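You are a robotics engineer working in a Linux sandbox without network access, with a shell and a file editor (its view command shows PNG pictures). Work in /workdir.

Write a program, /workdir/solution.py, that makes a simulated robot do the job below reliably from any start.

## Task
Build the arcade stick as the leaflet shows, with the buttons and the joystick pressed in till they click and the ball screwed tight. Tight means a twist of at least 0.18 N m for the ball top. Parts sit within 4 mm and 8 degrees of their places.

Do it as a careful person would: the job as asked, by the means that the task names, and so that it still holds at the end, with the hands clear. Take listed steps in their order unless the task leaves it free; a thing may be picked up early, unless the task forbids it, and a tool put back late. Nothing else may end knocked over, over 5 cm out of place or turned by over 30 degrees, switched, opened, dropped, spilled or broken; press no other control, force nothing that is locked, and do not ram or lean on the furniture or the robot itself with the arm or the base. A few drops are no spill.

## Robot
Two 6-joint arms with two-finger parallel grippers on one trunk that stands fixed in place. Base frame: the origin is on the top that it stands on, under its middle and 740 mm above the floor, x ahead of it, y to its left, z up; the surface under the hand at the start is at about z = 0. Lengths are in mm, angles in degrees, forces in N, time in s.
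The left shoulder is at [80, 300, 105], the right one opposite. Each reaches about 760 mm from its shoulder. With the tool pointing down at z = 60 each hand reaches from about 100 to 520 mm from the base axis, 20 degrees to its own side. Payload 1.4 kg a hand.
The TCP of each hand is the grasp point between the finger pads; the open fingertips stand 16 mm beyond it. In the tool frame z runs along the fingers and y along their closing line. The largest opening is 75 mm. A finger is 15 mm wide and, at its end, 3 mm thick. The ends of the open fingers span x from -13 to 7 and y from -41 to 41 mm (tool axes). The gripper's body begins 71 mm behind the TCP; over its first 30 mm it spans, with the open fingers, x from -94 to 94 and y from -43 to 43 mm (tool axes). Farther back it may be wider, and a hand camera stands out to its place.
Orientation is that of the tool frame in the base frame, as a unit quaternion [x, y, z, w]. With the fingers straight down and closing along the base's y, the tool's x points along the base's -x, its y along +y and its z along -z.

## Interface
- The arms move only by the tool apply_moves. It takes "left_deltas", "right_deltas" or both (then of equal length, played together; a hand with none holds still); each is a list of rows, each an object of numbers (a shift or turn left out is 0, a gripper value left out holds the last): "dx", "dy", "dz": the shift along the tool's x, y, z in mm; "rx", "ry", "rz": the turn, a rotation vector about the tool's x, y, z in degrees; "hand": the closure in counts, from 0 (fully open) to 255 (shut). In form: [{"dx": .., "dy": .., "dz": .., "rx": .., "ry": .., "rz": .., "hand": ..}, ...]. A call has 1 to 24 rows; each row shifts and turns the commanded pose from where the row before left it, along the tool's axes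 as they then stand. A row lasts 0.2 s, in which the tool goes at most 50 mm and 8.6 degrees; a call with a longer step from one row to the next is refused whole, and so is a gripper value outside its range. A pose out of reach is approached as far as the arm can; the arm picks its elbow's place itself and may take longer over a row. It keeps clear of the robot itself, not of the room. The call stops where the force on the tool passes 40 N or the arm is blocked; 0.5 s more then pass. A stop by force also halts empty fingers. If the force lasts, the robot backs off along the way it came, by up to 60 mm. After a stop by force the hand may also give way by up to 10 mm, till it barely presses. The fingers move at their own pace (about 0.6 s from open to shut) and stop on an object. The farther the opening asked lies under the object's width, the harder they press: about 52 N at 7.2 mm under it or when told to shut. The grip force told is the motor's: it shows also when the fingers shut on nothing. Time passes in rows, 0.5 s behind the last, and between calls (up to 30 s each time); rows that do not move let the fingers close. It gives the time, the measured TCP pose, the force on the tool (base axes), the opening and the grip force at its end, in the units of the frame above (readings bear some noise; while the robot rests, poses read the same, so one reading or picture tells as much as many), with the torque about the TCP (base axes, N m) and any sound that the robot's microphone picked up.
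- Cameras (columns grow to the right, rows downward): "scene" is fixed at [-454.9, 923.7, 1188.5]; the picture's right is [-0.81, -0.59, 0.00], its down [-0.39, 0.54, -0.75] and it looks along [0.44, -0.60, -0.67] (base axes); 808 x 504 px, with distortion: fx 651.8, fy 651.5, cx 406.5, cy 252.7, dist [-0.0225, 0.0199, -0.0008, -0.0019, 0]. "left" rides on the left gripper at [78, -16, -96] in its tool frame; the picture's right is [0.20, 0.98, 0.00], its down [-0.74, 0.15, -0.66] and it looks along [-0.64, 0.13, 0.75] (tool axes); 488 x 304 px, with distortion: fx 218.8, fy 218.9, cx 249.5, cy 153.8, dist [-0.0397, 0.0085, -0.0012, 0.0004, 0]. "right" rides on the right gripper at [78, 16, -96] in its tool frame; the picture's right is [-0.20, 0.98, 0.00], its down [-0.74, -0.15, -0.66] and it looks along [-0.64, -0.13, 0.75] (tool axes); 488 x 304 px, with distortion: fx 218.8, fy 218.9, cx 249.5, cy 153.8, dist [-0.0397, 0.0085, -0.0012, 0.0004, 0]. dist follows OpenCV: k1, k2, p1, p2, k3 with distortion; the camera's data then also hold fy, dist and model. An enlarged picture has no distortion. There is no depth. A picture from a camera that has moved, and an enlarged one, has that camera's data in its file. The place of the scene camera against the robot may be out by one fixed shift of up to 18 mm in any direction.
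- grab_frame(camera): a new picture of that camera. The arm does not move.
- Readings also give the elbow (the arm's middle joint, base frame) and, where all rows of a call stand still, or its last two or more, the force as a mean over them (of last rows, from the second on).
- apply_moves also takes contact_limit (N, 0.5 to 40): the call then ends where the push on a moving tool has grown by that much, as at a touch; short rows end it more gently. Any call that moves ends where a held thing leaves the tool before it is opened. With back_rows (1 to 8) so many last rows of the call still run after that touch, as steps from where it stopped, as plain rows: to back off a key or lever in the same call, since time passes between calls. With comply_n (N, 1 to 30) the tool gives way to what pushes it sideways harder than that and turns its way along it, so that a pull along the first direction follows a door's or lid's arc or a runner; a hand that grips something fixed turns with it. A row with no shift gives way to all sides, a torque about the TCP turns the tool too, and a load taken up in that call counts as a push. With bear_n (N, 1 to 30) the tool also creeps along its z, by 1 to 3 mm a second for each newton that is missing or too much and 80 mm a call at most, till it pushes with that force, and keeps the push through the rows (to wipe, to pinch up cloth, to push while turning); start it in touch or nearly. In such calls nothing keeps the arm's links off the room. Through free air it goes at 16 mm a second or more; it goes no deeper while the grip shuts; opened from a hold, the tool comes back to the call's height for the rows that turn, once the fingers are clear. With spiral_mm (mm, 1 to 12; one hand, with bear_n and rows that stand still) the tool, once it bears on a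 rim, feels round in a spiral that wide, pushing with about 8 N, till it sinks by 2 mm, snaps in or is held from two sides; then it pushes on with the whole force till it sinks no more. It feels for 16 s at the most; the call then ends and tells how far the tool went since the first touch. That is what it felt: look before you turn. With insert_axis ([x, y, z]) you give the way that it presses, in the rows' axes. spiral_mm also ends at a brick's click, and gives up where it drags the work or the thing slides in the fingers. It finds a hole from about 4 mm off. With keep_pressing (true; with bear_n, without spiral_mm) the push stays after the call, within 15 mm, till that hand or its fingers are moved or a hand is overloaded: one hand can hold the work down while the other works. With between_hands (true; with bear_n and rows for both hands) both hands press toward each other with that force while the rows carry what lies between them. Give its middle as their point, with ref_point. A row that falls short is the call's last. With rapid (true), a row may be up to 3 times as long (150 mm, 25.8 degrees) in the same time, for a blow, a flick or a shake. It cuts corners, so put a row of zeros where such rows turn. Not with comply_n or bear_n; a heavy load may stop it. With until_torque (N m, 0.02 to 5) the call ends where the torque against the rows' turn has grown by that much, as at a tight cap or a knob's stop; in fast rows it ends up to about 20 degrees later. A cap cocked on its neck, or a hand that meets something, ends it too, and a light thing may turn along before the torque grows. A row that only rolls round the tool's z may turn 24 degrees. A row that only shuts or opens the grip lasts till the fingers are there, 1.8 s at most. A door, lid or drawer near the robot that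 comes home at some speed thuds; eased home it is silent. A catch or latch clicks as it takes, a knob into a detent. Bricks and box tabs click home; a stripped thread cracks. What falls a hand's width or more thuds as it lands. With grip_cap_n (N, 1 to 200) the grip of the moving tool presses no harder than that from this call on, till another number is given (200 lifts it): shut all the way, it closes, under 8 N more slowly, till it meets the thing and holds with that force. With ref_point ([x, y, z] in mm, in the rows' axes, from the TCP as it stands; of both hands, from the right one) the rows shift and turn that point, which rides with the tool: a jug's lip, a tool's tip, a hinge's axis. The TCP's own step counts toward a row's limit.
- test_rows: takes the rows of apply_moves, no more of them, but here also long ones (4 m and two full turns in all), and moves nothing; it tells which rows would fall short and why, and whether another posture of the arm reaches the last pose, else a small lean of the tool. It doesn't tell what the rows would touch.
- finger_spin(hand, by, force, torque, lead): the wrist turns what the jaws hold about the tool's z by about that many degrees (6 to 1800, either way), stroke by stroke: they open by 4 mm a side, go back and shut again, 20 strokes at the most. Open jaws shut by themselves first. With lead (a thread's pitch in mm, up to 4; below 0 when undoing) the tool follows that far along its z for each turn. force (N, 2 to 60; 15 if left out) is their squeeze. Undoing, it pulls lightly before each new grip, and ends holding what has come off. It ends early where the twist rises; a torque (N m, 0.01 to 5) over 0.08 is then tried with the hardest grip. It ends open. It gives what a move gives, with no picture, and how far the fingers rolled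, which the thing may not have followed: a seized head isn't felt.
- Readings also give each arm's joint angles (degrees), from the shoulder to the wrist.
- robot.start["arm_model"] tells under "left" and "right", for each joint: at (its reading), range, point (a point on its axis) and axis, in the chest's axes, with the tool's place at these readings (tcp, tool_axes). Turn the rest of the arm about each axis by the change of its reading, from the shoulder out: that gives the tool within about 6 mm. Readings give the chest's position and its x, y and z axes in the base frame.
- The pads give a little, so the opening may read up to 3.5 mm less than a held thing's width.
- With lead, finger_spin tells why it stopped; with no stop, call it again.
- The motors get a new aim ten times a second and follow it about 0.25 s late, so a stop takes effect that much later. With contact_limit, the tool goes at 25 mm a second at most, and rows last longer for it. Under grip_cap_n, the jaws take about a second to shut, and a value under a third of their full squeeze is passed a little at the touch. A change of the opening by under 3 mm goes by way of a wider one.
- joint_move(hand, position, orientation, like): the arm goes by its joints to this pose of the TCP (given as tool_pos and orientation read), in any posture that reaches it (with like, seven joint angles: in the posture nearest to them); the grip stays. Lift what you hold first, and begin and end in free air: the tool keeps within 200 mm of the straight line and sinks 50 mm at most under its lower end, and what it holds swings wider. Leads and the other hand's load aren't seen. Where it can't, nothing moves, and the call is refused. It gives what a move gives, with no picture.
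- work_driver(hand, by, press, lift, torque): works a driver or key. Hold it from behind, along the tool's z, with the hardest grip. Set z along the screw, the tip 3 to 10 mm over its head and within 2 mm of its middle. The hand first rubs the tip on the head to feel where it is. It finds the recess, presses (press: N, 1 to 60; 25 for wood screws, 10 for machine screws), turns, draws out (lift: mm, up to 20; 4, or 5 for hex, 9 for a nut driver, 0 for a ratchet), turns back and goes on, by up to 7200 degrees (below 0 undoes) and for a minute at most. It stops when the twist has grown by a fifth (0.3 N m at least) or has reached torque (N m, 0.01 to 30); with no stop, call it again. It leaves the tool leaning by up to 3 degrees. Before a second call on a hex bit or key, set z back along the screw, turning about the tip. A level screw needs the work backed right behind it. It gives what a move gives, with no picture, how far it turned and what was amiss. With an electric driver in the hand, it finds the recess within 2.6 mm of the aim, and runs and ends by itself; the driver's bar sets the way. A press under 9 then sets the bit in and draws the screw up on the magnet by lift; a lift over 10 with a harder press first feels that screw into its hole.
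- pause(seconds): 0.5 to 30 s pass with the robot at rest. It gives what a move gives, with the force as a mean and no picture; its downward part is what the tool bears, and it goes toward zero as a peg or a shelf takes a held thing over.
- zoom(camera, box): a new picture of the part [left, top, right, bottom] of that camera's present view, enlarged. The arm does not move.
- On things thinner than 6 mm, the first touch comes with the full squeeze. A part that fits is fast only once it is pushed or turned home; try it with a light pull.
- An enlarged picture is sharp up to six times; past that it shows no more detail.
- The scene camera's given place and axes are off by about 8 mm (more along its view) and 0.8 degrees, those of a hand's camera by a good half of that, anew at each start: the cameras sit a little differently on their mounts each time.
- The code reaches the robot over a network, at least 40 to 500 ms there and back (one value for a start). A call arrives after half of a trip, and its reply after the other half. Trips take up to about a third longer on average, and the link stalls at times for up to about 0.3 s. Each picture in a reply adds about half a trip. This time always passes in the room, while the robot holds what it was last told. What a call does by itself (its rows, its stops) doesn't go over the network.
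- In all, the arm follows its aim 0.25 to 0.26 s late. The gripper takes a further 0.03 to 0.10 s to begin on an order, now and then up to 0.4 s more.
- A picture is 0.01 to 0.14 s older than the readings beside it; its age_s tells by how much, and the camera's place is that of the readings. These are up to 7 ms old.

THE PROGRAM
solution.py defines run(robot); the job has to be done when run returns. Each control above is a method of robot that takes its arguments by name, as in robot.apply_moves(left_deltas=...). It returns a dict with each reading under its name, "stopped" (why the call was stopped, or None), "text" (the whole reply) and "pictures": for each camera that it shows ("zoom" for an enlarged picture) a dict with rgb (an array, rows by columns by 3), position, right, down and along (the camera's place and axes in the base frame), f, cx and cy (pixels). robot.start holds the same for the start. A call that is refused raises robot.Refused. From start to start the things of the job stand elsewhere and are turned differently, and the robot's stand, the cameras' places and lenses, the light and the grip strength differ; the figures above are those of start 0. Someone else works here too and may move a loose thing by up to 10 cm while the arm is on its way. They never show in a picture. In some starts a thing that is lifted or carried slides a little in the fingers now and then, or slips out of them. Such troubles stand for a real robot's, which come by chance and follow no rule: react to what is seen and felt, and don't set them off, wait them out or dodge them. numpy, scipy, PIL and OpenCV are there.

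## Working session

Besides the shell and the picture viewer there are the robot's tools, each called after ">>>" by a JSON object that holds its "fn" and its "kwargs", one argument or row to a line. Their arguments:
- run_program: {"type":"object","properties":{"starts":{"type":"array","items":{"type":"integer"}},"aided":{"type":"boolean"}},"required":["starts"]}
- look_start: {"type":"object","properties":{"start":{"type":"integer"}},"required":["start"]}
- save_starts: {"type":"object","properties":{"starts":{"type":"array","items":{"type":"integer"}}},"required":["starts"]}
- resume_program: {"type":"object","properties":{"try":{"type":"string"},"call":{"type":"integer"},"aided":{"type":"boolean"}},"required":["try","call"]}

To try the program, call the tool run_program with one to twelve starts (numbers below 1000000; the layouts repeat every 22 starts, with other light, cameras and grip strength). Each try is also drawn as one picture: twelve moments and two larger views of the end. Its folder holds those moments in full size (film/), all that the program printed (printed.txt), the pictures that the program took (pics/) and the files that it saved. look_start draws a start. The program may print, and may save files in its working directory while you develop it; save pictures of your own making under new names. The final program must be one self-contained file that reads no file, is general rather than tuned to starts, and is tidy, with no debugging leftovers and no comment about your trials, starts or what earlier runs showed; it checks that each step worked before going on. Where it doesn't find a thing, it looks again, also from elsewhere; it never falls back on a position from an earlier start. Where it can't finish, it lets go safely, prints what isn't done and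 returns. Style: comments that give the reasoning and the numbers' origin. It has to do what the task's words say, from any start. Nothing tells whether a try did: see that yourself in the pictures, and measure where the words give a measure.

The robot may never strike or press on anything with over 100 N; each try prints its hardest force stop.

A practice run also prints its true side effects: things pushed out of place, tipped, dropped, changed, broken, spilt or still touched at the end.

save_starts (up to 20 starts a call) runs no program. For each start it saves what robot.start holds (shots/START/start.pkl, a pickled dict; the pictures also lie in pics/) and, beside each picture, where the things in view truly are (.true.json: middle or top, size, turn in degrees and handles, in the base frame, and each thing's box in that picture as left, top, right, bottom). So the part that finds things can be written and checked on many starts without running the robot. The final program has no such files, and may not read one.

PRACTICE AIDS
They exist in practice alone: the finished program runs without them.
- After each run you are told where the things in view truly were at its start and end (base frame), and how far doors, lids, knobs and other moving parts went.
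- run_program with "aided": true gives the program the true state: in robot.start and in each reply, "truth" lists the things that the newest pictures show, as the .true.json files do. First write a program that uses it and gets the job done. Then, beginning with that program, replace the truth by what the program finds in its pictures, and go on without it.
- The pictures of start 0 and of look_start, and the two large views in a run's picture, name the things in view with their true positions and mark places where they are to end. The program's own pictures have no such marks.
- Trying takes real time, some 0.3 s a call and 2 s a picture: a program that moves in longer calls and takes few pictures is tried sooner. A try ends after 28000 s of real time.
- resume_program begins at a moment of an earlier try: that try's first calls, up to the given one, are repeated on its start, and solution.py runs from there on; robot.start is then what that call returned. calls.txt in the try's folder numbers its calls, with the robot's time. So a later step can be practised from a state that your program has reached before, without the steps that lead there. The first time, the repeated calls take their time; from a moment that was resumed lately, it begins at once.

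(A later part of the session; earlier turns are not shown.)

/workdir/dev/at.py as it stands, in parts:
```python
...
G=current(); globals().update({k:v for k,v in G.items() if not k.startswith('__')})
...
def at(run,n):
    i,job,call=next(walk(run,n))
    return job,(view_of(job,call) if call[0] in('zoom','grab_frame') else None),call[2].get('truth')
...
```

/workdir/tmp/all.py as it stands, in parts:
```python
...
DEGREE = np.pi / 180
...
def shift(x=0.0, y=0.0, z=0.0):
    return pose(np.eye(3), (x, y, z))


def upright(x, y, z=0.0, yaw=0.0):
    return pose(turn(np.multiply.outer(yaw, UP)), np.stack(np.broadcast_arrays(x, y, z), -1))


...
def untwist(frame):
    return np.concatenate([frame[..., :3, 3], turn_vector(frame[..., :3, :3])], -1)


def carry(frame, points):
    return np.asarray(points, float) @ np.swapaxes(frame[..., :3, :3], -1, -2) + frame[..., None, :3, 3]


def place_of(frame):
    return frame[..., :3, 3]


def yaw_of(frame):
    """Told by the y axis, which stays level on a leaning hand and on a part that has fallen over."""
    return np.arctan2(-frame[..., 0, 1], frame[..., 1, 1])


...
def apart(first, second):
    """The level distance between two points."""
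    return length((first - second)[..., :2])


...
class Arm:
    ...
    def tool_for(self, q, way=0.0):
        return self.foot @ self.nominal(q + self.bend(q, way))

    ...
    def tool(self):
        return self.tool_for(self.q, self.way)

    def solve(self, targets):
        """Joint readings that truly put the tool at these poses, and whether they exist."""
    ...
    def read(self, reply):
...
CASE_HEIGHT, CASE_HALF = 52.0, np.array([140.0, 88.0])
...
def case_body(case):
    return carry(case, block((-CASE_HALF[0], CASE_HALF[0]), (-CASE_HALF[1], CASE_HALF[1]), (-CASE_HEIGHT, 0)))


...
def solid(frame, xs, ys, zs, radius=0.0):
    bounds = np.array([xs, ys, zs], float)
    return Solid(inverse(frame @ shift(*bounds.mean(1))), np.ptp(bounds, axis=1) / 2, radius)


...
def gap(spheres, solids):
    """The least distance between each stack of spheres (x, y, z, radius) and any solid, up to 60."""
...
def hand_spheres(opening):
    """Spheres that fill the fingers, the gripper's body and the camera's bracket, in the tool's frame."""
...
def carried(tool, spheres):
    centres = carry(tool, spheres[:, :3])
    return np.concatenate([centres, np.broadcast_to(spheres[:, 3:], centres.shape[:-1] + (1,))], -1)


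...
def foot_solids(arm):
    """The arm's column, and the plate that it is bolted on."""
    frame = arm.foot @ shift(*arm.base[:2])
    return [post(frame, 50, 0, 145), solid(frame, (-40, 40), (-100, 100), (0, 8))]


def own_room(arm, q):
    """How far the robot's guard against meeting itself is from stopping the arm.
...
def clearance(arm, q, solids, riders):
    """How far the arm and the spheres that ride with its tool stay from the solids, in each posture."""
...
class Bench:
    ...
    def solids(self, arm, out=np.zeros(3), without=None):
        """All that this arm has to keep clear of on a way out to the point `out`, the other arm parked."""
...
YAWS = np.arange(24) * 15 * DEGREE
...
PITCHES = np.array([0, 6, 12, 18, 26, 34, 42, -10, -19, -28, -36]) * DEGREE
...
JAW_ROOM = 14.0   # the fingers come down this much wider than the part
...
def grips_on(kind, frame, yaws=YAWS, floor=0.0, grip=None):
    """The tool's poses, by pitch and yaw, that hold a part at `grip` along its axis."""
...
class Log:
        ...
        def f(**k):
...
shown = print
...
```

View /workdir/tmp/a.png

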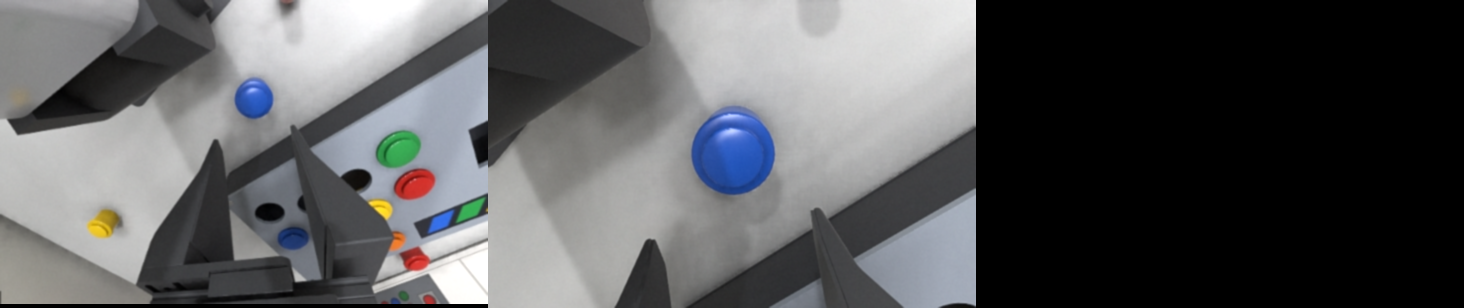

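```bash
cd /workdir; cat > tmp/v4.py <<'E'
exec(open('/workdir/dev/at.py').read())
for n in (214,219):
  job,v,tr=at('026_start94',n); arm=job.arms[1]; b=job.bench
  shown('base',arm.base,'case',place_of(b.case),yaw_of(b.case)/DEGREE,'tool\n',arm.tool, 'cam',place_of(arm.tool@arm.mount))
  shown(case_body(b.case)[1::2])
  sp=carried(arm.tool,hand_spheres(46.4))
  sol=solid(b.case, *np.outer(CASE_HALF, (-1, 1)), (-CASE_HEIGHT, 0))
  g=np.array([gap(s[None,None],[sol])[0] for s in sp]); k=g.argsort()[:3]; shown('case gaps',g[k],hand_spheres(46.4)[k])
  g=np.array([gap(s[None,None],foot_solids(arm))[0] for s in sp]); k=g.argsort()[:3]; shown('foot gaps',g[k],hand_spheres(46.4)[k])
  F,T=arm.force,arm.torque
  shown(F,T,'line of action: at',np.cross(F,T)/(F@F)*1000)
E
python3 tmp/v4.py; ls runs/026_start94/film | head -20
```

```text
base [  59.8 -299.9   64.1] case [ 315.34 -253.57   52.  ] -94.94105344971454 tool
 [[  -0.85    0.5    -0.17  163.39]
 [   0.49    0.87    0.09 -299.59]
 [   0.19   -0.     -0.98   35.57]
 [   0.      0.      0.      1.  ]] cam [ 114.72 -253.57  146.83]
[[ 239.73 -106.51   52.  ]
 [ 415.07 -121.67   52.  ]
 [ 215.61 -385.47   52.  ]
 [ 390.96 -400.63   52.  ]]
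case gaps [4.35 6.5  8.33] [[-54.   33.2 -42.   10. ]
 [-32.5  30.7 -30.    7.5]
 [-37.   33.2 -42.   10. ]]
foot gaps [20.91 36.15 37.21] [[  40.      0.   -100.     20.  ]
 [   5.65  -24.55   14.6     1.35]
 [   5.    -25.2     8.      2.  ]]
[-1.1 -1.7 10.3] [ 0.05 -0.71 -0.16] line of action: at [68.84  3.08  7.86]
base [  59.8 -299.9   64.1] case [ 315.34 -253.57   52.  ] -94.94105344971454 tool
 [[  -0.69    0.71   -0.14  162.97]
 [   0.7     0.71    0.13 -299.84]
 [   0.19   -0.01   -0.98   35.82]
 [   0.      0.      0.      1.  ]] cam [ 127.69 -242.16  146.7 ]
[[ 239.73 -106.51   52.  ]
 [ 415.07 -121.67   52.  ]
 [ 215.61 -385.47   52.  ]
 [ 390.96 -400.63   52.  ]]
case gaps [4.85 5.79 8.56] [[-54.   33.2 -42.   10. ]
 [-32.5  30.7 -30.    7.5]
 [-37.   33.2 -42.   10. ]]
foot gaps [24.2  31.16 31.75] [[  40.      0.   -100.     20.  ]
 [   5.65  -24.55   14.6     1.35]
 [   5.    -25.2     8.      2.  ]]
[-1.9 -4.  13. ] [-0.07 -0.8  -0.17] line of action: at [58.75 -6.54  6.57]
00_0s.png
01_22s.png
02_47s.png
03_73s.png
04_110s.png
05_144s.png
06_169s.png
07_213s.png
08_266s.png
09_331s.png
10_391s.png
11_476s.png
```

View /workdir/runs/026_start94/film.png

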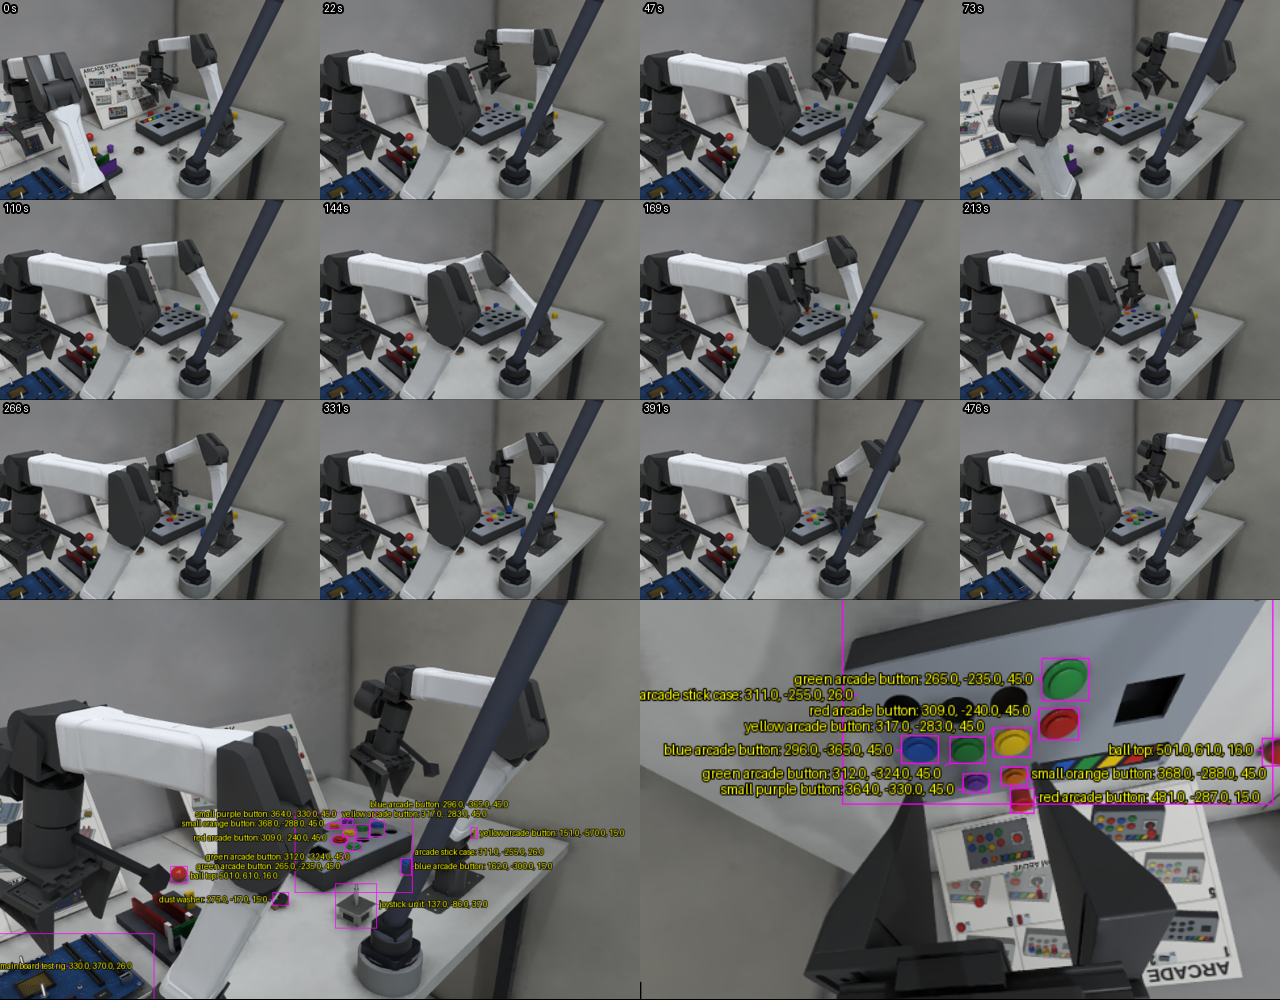

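```bash
cd /workdir; sed -n 60,167p src/h_plan.py; cat tmp/p3.py; grep -n "blue button" runs/025_start72/notes.txt | cut -c1-150
```

```text
def stopovers(bench, arms, seat):
    """Spots to set a part down, what going on from each to its seat costs, and each arm's costs there."""
    spots = level(bench.free_spots(seat.kind))
    reaches = np.array([apart(spots, arm.base) for arm in arms])
    spots = spots[((reaches > 200) & (reaches < 460)).any(0)]
    spots = spots[np.argsort(apart(spots, place_of(bench.case)))][:72:3]
    grips = grips_on(seat.kind, upright(*spots.T, np.zeros(len(spots))), YAWS[::2])
    onward, there = np.full(len(spots), np.inf), {}
    for arm in arms:
        there[arm] = taking_costs(bench, arm, seat.kind, grips, None).min(-1)
        seating = seating_costs(bench, arm, seat, seat_grips(bench, seat)).min(-1) + LEANING_COSTS
        onward = np.minimum(onward, (there[arm] + seating).min(-1))
    return spots, onward, there


def swung(held, yaws):
    """The tool's turns, by pitch and yaw, in which a held part might be set down.

    The pitches lie 6 degrees apart and include the one at which the part is most upright.
    """
    best = np.arctan2(-held[0, 2], -held[2, 2])
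    pitches = np.arange(PITCHES.min() + (best - PITCHES.min() + 1e-6) % (6 * DEGREE), PITCHES.max() + 1e-4, 6 * DEGREE)
    return pose(hand_turn(yaws, pitches[:, None]), np.zeros(3))


def settle(kind, frames):
    """The tilt to which a part falls when it is let go in these poses, and how bad that is.

    Let go at 0.7 of its tipping angle, it is as well off laid on its side for another try.
    """
    tilts = tilt_of(frames)
    if kind is SLEEVE:
        tilts = np.minimum(tilts, np.pi - tilts)   # it stands on either end
    rests = np.array([0] + [tilt for tilt, _ in kind.fallen])
    costs = 12 * ((tilts[..., None] - rests) / (0.7 * np.arctan2(kind.radius, kind.height / 2))) ** 2 + 8 * rests
    return rests[costs.argmin(-1)], costs.min(-1)


def righting_grips(bench, arm, part):
    """Grips on a part that has fallen over, and their costs.

    The hand takes it leaning one way and sets it down leaning the other, which turns it by up to
    78 degrees.  A button with no room at its sides is taken by its ends and moved to a free spot.
    """
    kind, lying = part.kind, abs(part.frame[2, 2]) < 0.5
    yaws = YAWS[::12 if kind is SLEEVE else 6] if lying else YAWS
    tools = grips_on(kind, part.frame, yaws, bench.floor(part.middle), kind.height / 2)
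    left = [settle(kind, swung(held, np.zeros(1)) @ held)[1].min()
            for held in (inverse(tools) @ part.frame).reshape(-1, 4, 4)]
    return tools, taking_costs(bench, arm, kind, tools, part) + np.reshape(left, tools.shape[:2])


def plan(bench, arms, seat):
    """Which arm takes which part how, and whether it can bring it straight to the seat."""
    kind, plans, takes = seat.kind, [], []

    def choose(arm, part, tools, costs, direct):
        best = np.unravel_index(costs.argmin(), costs.shape)
        plans.append(Plan(costs[best], arm, part, tools[best], direct))

    # Round parts go in turned any way, the joystick by quarter turns: every sixth of YAWS.
    classes = 6 if kind is JOYSTICK else 1
    for arm in arms:
        seating = seating_costs(bench, arm, seat, seat_grips(bench, seat))
        seating = np.tile(seating.reshape(len(PITCHES), -1, classes).min(1), len(YAWS) // classes)
        for part in bench.parts(kind):
            if part.fallen:
                tools, costs = righting_grips(bench, arm, part)
                choose(arm, part, tools, costs + 2 * STOPOVER_COST, False)
                continue
            tools = grips_on(kind, part.frame, YAWS, bench.floor(part.middle))
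            # With the fingertips near the floor, a leaning hand holds by their corners only.
            shallow = tip_height(tools) < bench.floor(part.middle) + 2
            costs = taking_costs(bench, arm, kind, tools, part) + 4 * shallow * LEANING_COSTS[:, None]
            askew = bench.askew(part, tools) / (10 * DEGREE)
            costs += np.where(askew < 2.2, askew ** 2, np.inf) + 2 * (part.sharpness < SURE)
            takes.append((arm, part, tools, costs))
            choose(arm, part, tools, costs + seating + LEANING_COSTS[:, None], True)
    if takes and min(each.cost for each in plans) > STOPOVER_COST + 3:
        _, onward, there = stopovers(bench, arms, seat)
        for arm, part, tools, costs in takes:
            rest = (there[arm] + onward[:, None]).min(0, initial=np.inf) + STOPOVER_COST + LEANING_COSTS / 4
            choose(arm, part, tools, costs + rest[:, None], False)
    best = min(plans, key=lambda each: each.cost)
    if best.cost == np.inf:
        raise Setback(f"no grip brings the {kind.name} to its seat")
    return best


def plan_put_down(bench, arms, arm, seat, held):
    """The tool's pose in which to let go of a held part, so that it can best be taken again for its seat."""
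    kind = seat.kind
    spots, onward, _ = stopovers(bench, arms, seat)
    turns = swung(held, YAWS)
    rests, costs = settle(kind, turns @ held)
    near_best = costs[:, 0] < costs.min() + 13
    turns, rests, costs = turns[near_best], rests[near_best], costs[near_best]
    frames, outline = turns @ held, np.vstack([piece.points for piece in kind.pieces])
    # The washer has to fall the last bit, since the fingertips reach below it.
    lowest = np.minimum(carry(frames, outline)[..., 2].min(-1), tip_height(turns) - 1)
    tools = pose(turns[..., :3, :3], spots[:, None, None] - level(middle_of(kind, frames)) - lowest[..., None] * UP)
    costs = costs + taking_costs(bench, arm, kind, tools, None) + np.minimum(onward, 50)[:, None, None]
    # A part that is left lying had best lie across the arm: sideways the wrist can lean anywhere.
    costs += 3 * (rests > 0) * np.abs(np.einsum("pyk,sk->spy", frames[..., :3, 2], unit(level(spots - arm.base))))
    if costs.min(initial=np.inf) == np.inf:
        raise Setback("there is no place to set it down")
    return tools[np.unravel_index(costs.argmin(), costs.shape)]
import sys; sys.argv=['x','none']; __name__='m'
exec(open('/workdir/tmp/plans.py').read())
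np.set_printoptions(precision=0,suppress=True,linewidth=250)
arms,b=setup(20); print(b.case[:2,3])
arms,b=setup(6); print(b.case[:2,3],yaw_of(b.case)/DEGREE,[a.base for a in arms]); print([(p.kind.name,p.middle[:2].round().tolist()) for p in b.loose])
part=min(b.loose,key=lambda p:apart(p.middle,np.r_[162,-300,0])); b.loose=[part]
PITCHES=np.arange(6,-60,-6)*DEGREE
arm=arms[1]; tools=grips_on(part.kind,upright(*place_of(part.frame))); q,f=arm.solve(np.array([shift(z=r)@tools for r in(0,25)])); ok=f.all(0)
H=hand_spheres(part.kind.width+JAW_ROOM); S=b.solids(arm,np.zeros(3),part)
print(YAWS/DEGREE)
for name,val in (('own',own_room(arm,q).min(0)+7),('things',gap(carried(arm.tool_for(q),H),S+foot_solids(arm)).min(0)),('range',arm.range_left(q).min(0)/DEGREE)):
    print(name)
    for p,row,k in zip(PITCHES,val,ok): print('%4.0f'%(p/DEGREE),' '.join('%4.0f'%v if o or name=='range' else '   .' for v,o in zip(row,k)))
for pi,yi in((1,22),(2,21),(2,22),(3,21),(3,22),(4,21)):
    sp=carried(arm.tool_for(q[0,pi,yi]),H); r=[]
    for n,s in enumerate(S+foot_solids(arm)):
        d=distance(s,sp[:,:3])-sp[:,3]
        if d.min()<15: r.append((n-len(S),s.half.round().tolist(),round(d.min()),H[d.argmin()].round().tolist()))
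    print(round(PITCHES[pi]/DEGREE),yi*15,r)
85: 284.1 [176] --- blue button right 3.3 True [ 464.  -461.7   15. ] pitch 0 tilt 0
114: 344.5 [218] --- blue button right 11.5 True [ 168.3 -300.4   15. ] pitch 0 tilt 0
```

```bash
cd /workdir; sed -n 114,120p runs/025_start72/notes.txt | cut -c1-150; cat > tmp/v4.py <<'E'
exec(open('/workdir/dev/at.py').read())
np.set_printoptions(precision=1,suppress=True,linewidth=250)
job,v,tr=at('025_start72',224); arm=job.arms[1]; shown('72:',place_of(arm.tool),yaw_of(arm.tool)/DEGREE,np.degrees(arm.q),place_of(job.bench.case),own_room(arm,arm.q[None]))
job,v,tr=at('026_start94',211); b=job.bench
part=min(b.loose,key=lambda p:apart(p.middle,np.r_[162,-300,0])); part.frame=upright(165,-299.3)
G['PITCHES']=PITCHES=np.arange(12,-50,-6)*DEGREE
for arm in job.arms[::-1]:
  tools=grips_on(part.kind,upright(*place_of(part.frame))); q,f=arm.solve(np.array([shift(z=r)@tools for r in(0,25)])); ok=f.all(0)
  H=hand_spheres(part.kind.width+JAW_ROOM); S=b.solids(arm,np.zeros(3),part)
  shown('    ',' '.join('%4.0f'%y for y in YAWS/DEGREE))
  for name,val in (('own',own_room(arm,q).min(0)),('things',gap(carried(arm.tool_for(q),H),S+foot_solids(arm)).min(0)),('all',clearance(arm,q,S,H).min(0))):
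    shown(name)
    for p,row,k in zip(PITCHES,val,ok):
        if k.any(): shown('%4.0f'%(p/DEGREE),' '.join('%4.0f'%v if o else '   .' for v,o in zip(row,k)))
E
python3 tmp/v4.py
```

```text
 344.5 [218] --- blue button right 11.5 True [ 168.3 -300.4   15. ] pitch 0 tilt 0
 349.1 [221] seen [-0.8  0.4 -3.1] [ 0.9 -0.8 -3.1] 2.1 0.95
 354.4 [223] gripped [ 0.3  0.7  0.3  0.2 -0.1 -0. ] 31.9 F [-0.   0.1  2.6]
 357.6 [225] held 0.84 n 31 [ 1.  -0.   0.6  0.3 -1.8 -0. ]
 357.6 [225] case [ 0.8  0.2 -0.6  0.  -0.3 -0. ] F [-0.3 -0.6  0.6]
 359.6 [227] held 0.90 n 56 [-1.   0.   2.1 -0.1  2.   0. ]
 359.6 [227] case [ 0.6 -0.1 -0.1 -0.1 -0.5  0.1] F [ 1.  -0.7  0.7]
72: [ 277.2 -276.1  105.2] 9.520507523906725 [  5.4  -0.5 110.   72.9  88.4  -4.3] [ 314.1 -252.7   52. ] [43.2]
        0   15   30   45   60   75   90  105  120  135  150  165  180  195  210  225  240  255  270  285  300  315  330  345
own
  12  -53  -59  -31  -19  -25  -26  -22  -28    .    .    .    .    .    .    .    .    .  -29  -23  -27  -26  -19   -9  -25
   6  -47  -53  -33  -13  -21  -24  -22  -28  -37    .    .    .    .    .    .    .  -38  -29  -23  -25  -22  -13   -2  -23
   0  -39  -45  -31  -10  -16  -22  -22  -28  -39  -50    .    .    .    .    .  -50  -40  -29  -23  -22  -17   -7    2  -20
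  -6  -30  -36  -28  -12  -11  -18  -21  -26  -40  -53    .    .    .    .    .  -53  -40  -27  -22  -19  -11   -0    3  -15
 -12  -22  -27  -23  -11   -5  -14  -20  -24  -39  -54  -68    .    .    .  -68  -54  -39  -24  -20  -15   -5    6    6  -10
 -18  -14  -19  -18  -10    1  -10  -17  -21  -37  -54  -68    .    .    .  -67  -53  -37  -21  -18  -10    1   13    8   -4
 -24   -7  -12  -12   -8   -0   -6  -16  -20  -36  -54  -69    .    .    .  -67  -53  -36  -20  -16   -6    6   16   11    1
 -30   -1   -5   -7   -5   -1   -1  -13  -21  -34  -53  -68    .    .    .  -66  -52  -34  -20  -13   -2   12   18   14    6
 -36    4    0   -2   -2   -0    2  -11  -21  -37  -53  -66    .    .    .  -65  -52  -36  -20  -11    3   13   19   17   10
 -42    9    5    2    1    1    1   -8  -20  -39  -57  -70    .    .    .  -69  -56  -39  -20   -8    7   14   20   19   14
 -48    .    .    6    4    2   -0   -4  -19  -41  -59  -73  -88    .  -87  -72  -59  -40  -19   -4   11   16   22   21    .
things
  12  -23  -18   -7    8   11    9   10    6    .    .    .    .    .    .    .    .    .    6   10    9   11    9   -6  -18
   6  -12   -9   -1   11   14   11    9    7   -4    .    .    .    .    .    .    .   -5    6    9   11   12   12   -0   -9
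   0   -1    1    7    8   10   14   10    6   -4  -21    .    .    .    .    .  -22   -5    6   10   12    9    8    7    1
  -6    5    5    4    4    5   10   11    6   -5  -22    .    .    .    .    .  -23   -5    6   10    6    5    4    5    5
 -12   -2   -2   -2   -2   -2    6   12    6   -5  -22  -44    .    .    .  -45  -23   -6    6   11   -1   -2   -2   -2   -2
 -18   -9   -9   -9   -9   -9   -4   12    6   -4  -21  -42    .    .    .  -44  -23   -5    6    7   -6   -9   -9   -9   -9
 -24  -16  -16  -16  -16  -16   -9    5    6   -5  -21  -43    .    .    .  -44  -22   -5    5    2   -8  -16  -16  -16  -16
 -30  -27  -27  -27  -27  -27   -9   -2    3   -5  -22  -44    .    .    .  -45  -23   -6    6    2  -17  -27  -27  -27  -27
 -36  -38  -38  -38  -38  -33   -9  -10   -0   -5  -22  -44    .    .    .  -46  -23   -6    2    3  -20  -27  -38  -38  -38
 -42  -37  -37  -37  -37  -27   -9  -13   -7   -9  -22  -44    .    .    .  -46  -23   -9   -7    3  -20  -37  -37  -37  -37
 -48    .    .  -40  -40  -34   -9  -13   -8  -13  -22  -44  -63    .  -63  -46  -23  -13   -8    2  -20  -31  -39  -40    .
all
  12  -56  -59  -36  -19  -25  -26  -22  -28    .    .    .    .    .    .    .    .    .  -29  -23  -27  -26  -19   -9  -28
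   6  -47  -53  -37  -13  -21  -24  -22  -28  -37    .    .    .    .    .    .    .  -38  -29  -23  -25  -22  -13   -2  -27
   0  -39  -45  -36  -14  -16  -22  -22  -28  -39  -50    .    .    .    .    .  -50  -40  -29  -23  -22  -17   -7   -1  -23
  -6  -30  -36  -30  -14  -11  -18  -21  -26  -40  -53    .    .    .    .    .  -53  -40  -27  -22  -19  -11   -0    2  -17
 -12  -22  -27  -23  -12   -5  -14  -20  -24  -39  -54  -68    .    .    .  -68  -54  -39  -24  -20  -15   -5   -2   -2  -10
 -18  -14  -19  -18  -10   -9  -10  -17  -21  -37  -54  -68    .    .    .  -67  -53  -37  -21  -18  -10   -9   -9   -9   -9
 -24  -16  -16  -16  -16  -16   -9  -16  -20  -36  -54  -69    .    .    .  -67  -53  -36  -20  -16   -8  -16  -16  -16  -16
 -30  -27  -27  -27  -27  -27   -9  -13  -21  -34  -53  -68    .    .    .  -66  -52  -34  -20  -13  -17  -27  -27  -27  -27
 -36  -38  -38  -38  -38  -33   -9  -11  -21  -37  -53  -66    .    .    .  -65  -52  -36  -20  -11  -20  -27  -38  -38  -38
 -42  -37  -37  -37  -37  -27  -10  -13  -20  -39  -57  -70    .    .    .  -69  -56  -39  -20   -8  -20  -37  -37  -37  -37
 -48    .    .  -40  -40  -34  -32  -13  -28  -41  -59  -73  -88    .  -87  -72  -59  -40  -19   -4  -20  -31  -39  -40    .
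        0   15   30   45   60   75   90  105  120  135  150  165  180  195  210  225  240  255  270  285  300  315  330  345
own
things
all
```

```bash
cd /workdir; cat > tmp/v5.py <<'E'
exec(open('/workdir/dev/at.py').read())
np.set_printoptions(precision=1,suppress=True,linewidth=250)
for run,n,xy in (('025_start72',220,(167.5,-300)),('026_start94',211,(165,-299.3))):
  job,v,tr=at(run,n); b=job.bench; arm=job.arms[1]
  part=min(b.loose,key=lambda p:apart(p.middle,np.r_[162,-300,0])); part.frame=upright(*xy)
  G['PITCHES']=PITCHES=np.array([5,0,-5,-10])*DEGREE
  shown(run,'foot',untwist(arm.foot)*[1,1,1,57,57,57],'offs',np.degrees(arm.errors[0]))
  tools=grips_on(part.kind,upright(*place_of(part.frame)),np.radians([315,322,330,337])); q,f=arm.solve(np.array([shift(z=r)@tools for r in(0,25)]))
  H=hand_spheres(part.kind.width+JAW_ROOM); S=b.solids(arm,np.zeros(3),part)
  cam=np.array([[*carry(arm.given_mount, [(0, 0, -10)])[0], 24]])
  for name,val in (('own',own_room(arm,q).min(0)),('things',gap(carried(arm.tool_for(q),H),S).min(0)),('hand-foot',gap(carried(arm.tool_for(q),H),foot_solids(arm)).min(0)),('cam-foot',gap(carried(arm.tool_for(q),cam),foot_solids(arm)).min(0))):
    shown(name,val.round().astype(int).tolist())
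E
python3 tmp/v5.py; sed -n 1,36p src/f_clear.py
```

```text
025_start72 foot [-2.  -0.5 -1.4  0.1 -0.9  0. ] offs [ 1.2 -0.2 -0.3 -2.1  1.1  1.2]
# ---------------------------------------------------------------- keeping clear of things

FAR = 2000.0
# A box, grown sideways by `radius` so that it serves as a drum too; `into` leads into its frame.
Solid = namedtuple("Solid", "into half radius")


def solid(frame, xs, ys, zs, radius=0.0):
    bounds = np.array([xs, ys, zs], float)
    return Solid(inverse(frame @ shift(*bounds.mean(1))), np.ptp(bounds, axis=1) / 2, radius)


def post(frame, radius, low, high):
    return solid(frame, (0, 0), (0, 0), (low, high), radius)


def rod(start, end, radius):
    rotation = Rotation.align_vectors([unit(np.subtract(end, start))], [UP])[0].as_matrix()
    return post(pose(rotation, start), radius, -radius, length(np.subtract(end, start)) + radius)


def distance(body, points):
    x, y, z = np.moveaxis(np.abs(points @ body.into[:3, :3].T + body.into[:3, 3]) - body.half, -1, 0)
    side = np.hypot(np.maximum(x, 0), np.maximum(y, 0)) + np.minimum(np.maximum(x, y), 0) - body.radius
    return np.hypot(np.maximum(side, 0), np.maximum(z, 0)) + np.minimum(np.maximum(side, z), 0)


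def gap(spheres, solids):
    """The least distance between each stack of spheres (x, y, z, radius) and any solid, up to 60."""
    least = np.full(spheres.shape[:-2], 60.0)
    if spheres.size:
        low, high = spheres[..., :3].reshape(-1, 3).min(0), spheres[..., :3].reshape(-1, 3).max(0)
        for body in solids:
            if distance(body, (low + high) / 2) < length(high - low) / 2 + 100:
                least = np.minimum(least, (distance(body, spheres[..., :3]) - spheres[..., 3]).min(-1))
    return leastTraceback (most recent call last):
  File "/workdir/tmp/v5.py", line 9, in <module>
    H=hand_spheres(part.kind.width+JAW_ROOM); S=b.solids(arm,np.zeros(3),part)
                                                ~~~~~~~~^^^^^^^^^^^^^^^^^^^^^^
  File "/workdir/tmp/all.py", line 1468, in solids
    found = arm_solids(other, parked(other)) + foot_solids(other) + [
                              ~~~~~~^^^^^^^
  File "/workdir/tmp/all.py", line 1344, in parked
    return tucked(arm, np.eye(6)[0] * -22 * DEGREE * arm.room_outside, 170)
                                                     ^^^^^^^^^^^^^^^^
AttributeError: 'Arm' object has no attribute 'room_outside'
```

View /workdir/runs/026_start94/film/10_391s.png

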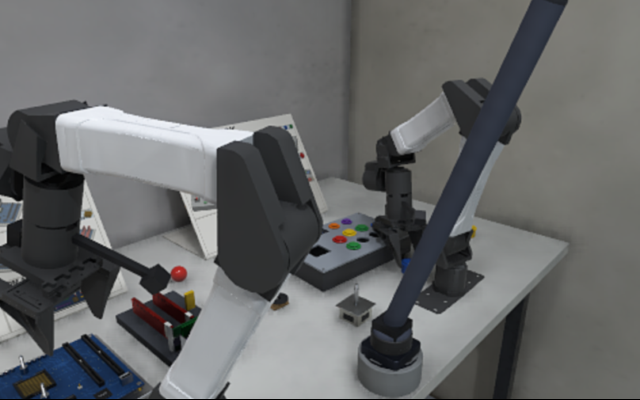

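```bash
cd /workdir; ls; ls src dev tmp | head -100; wc -l src/*; ls runs | tail -5
```

```text
dev
notes.txt
pics
runs
shots
solution.py
src
start0
tmp
dev:
at.py
build.py
e1.py
e2.py
e3.py
e4.py
e5.py
fake.py
fk.sh
kin0.py
lg.py
lib.py
m1.py
m2.py
m3.py
m4.py
m5.py
m6.py
main.py
replay.py
views.py
vis0.py

src:
a_base.py
b_arm.py
c_vision.py
d_models.py
e_find.py
f_clear.py
g_bench.py
h_plan.py
i_scout.py
j_job.py
z_dev.py

tmp:
a.png
a1.py
a2.py
a3.py
a4.py
a5.py
a6.py
a7.py
a8.py
a9.py
all.py
b.png
bound.pkl
cal1.pkl
cal10.pkl
cal15.pkl
casem.py
d1.py
e.py
ed.py
f.pkl
f1.txt
f2.txt
fake
h_job_old.py
held.pkl
hv.py
hv2.py
hv3.py
k1.py
lay.png
lay.py
lf.pkl
lf.py
lf2.py
lf3.py
m.py
m1.py
mont.py
nudges.pkl
old1.pkl
old10.pkl
old15.pkl
p0.txt
p1.txt
p2.py
p3.py
plans.py
q.py
r.py
r1.py
r2.py
r3.py
rb.pkl
ref.png
s1.py
s2.py
s3.py
s4.py
scenes0.png
scenes1.png
scenes2.png
   123 src/a_base.py
   355 src/b_arm.py
   196 src/c_vision.py
   170 src/d_models.py
   346 src/e_find.py
   182 src/f_clear.py
   243 src/g_bench.py
   167 src/h_plan.py
   187 src/i_scout.py
   411 src/j_job.py
    93 src/z_dev.py
  2473 total
026_start78
026_start89
026_start94
027_start89
028_start89
```

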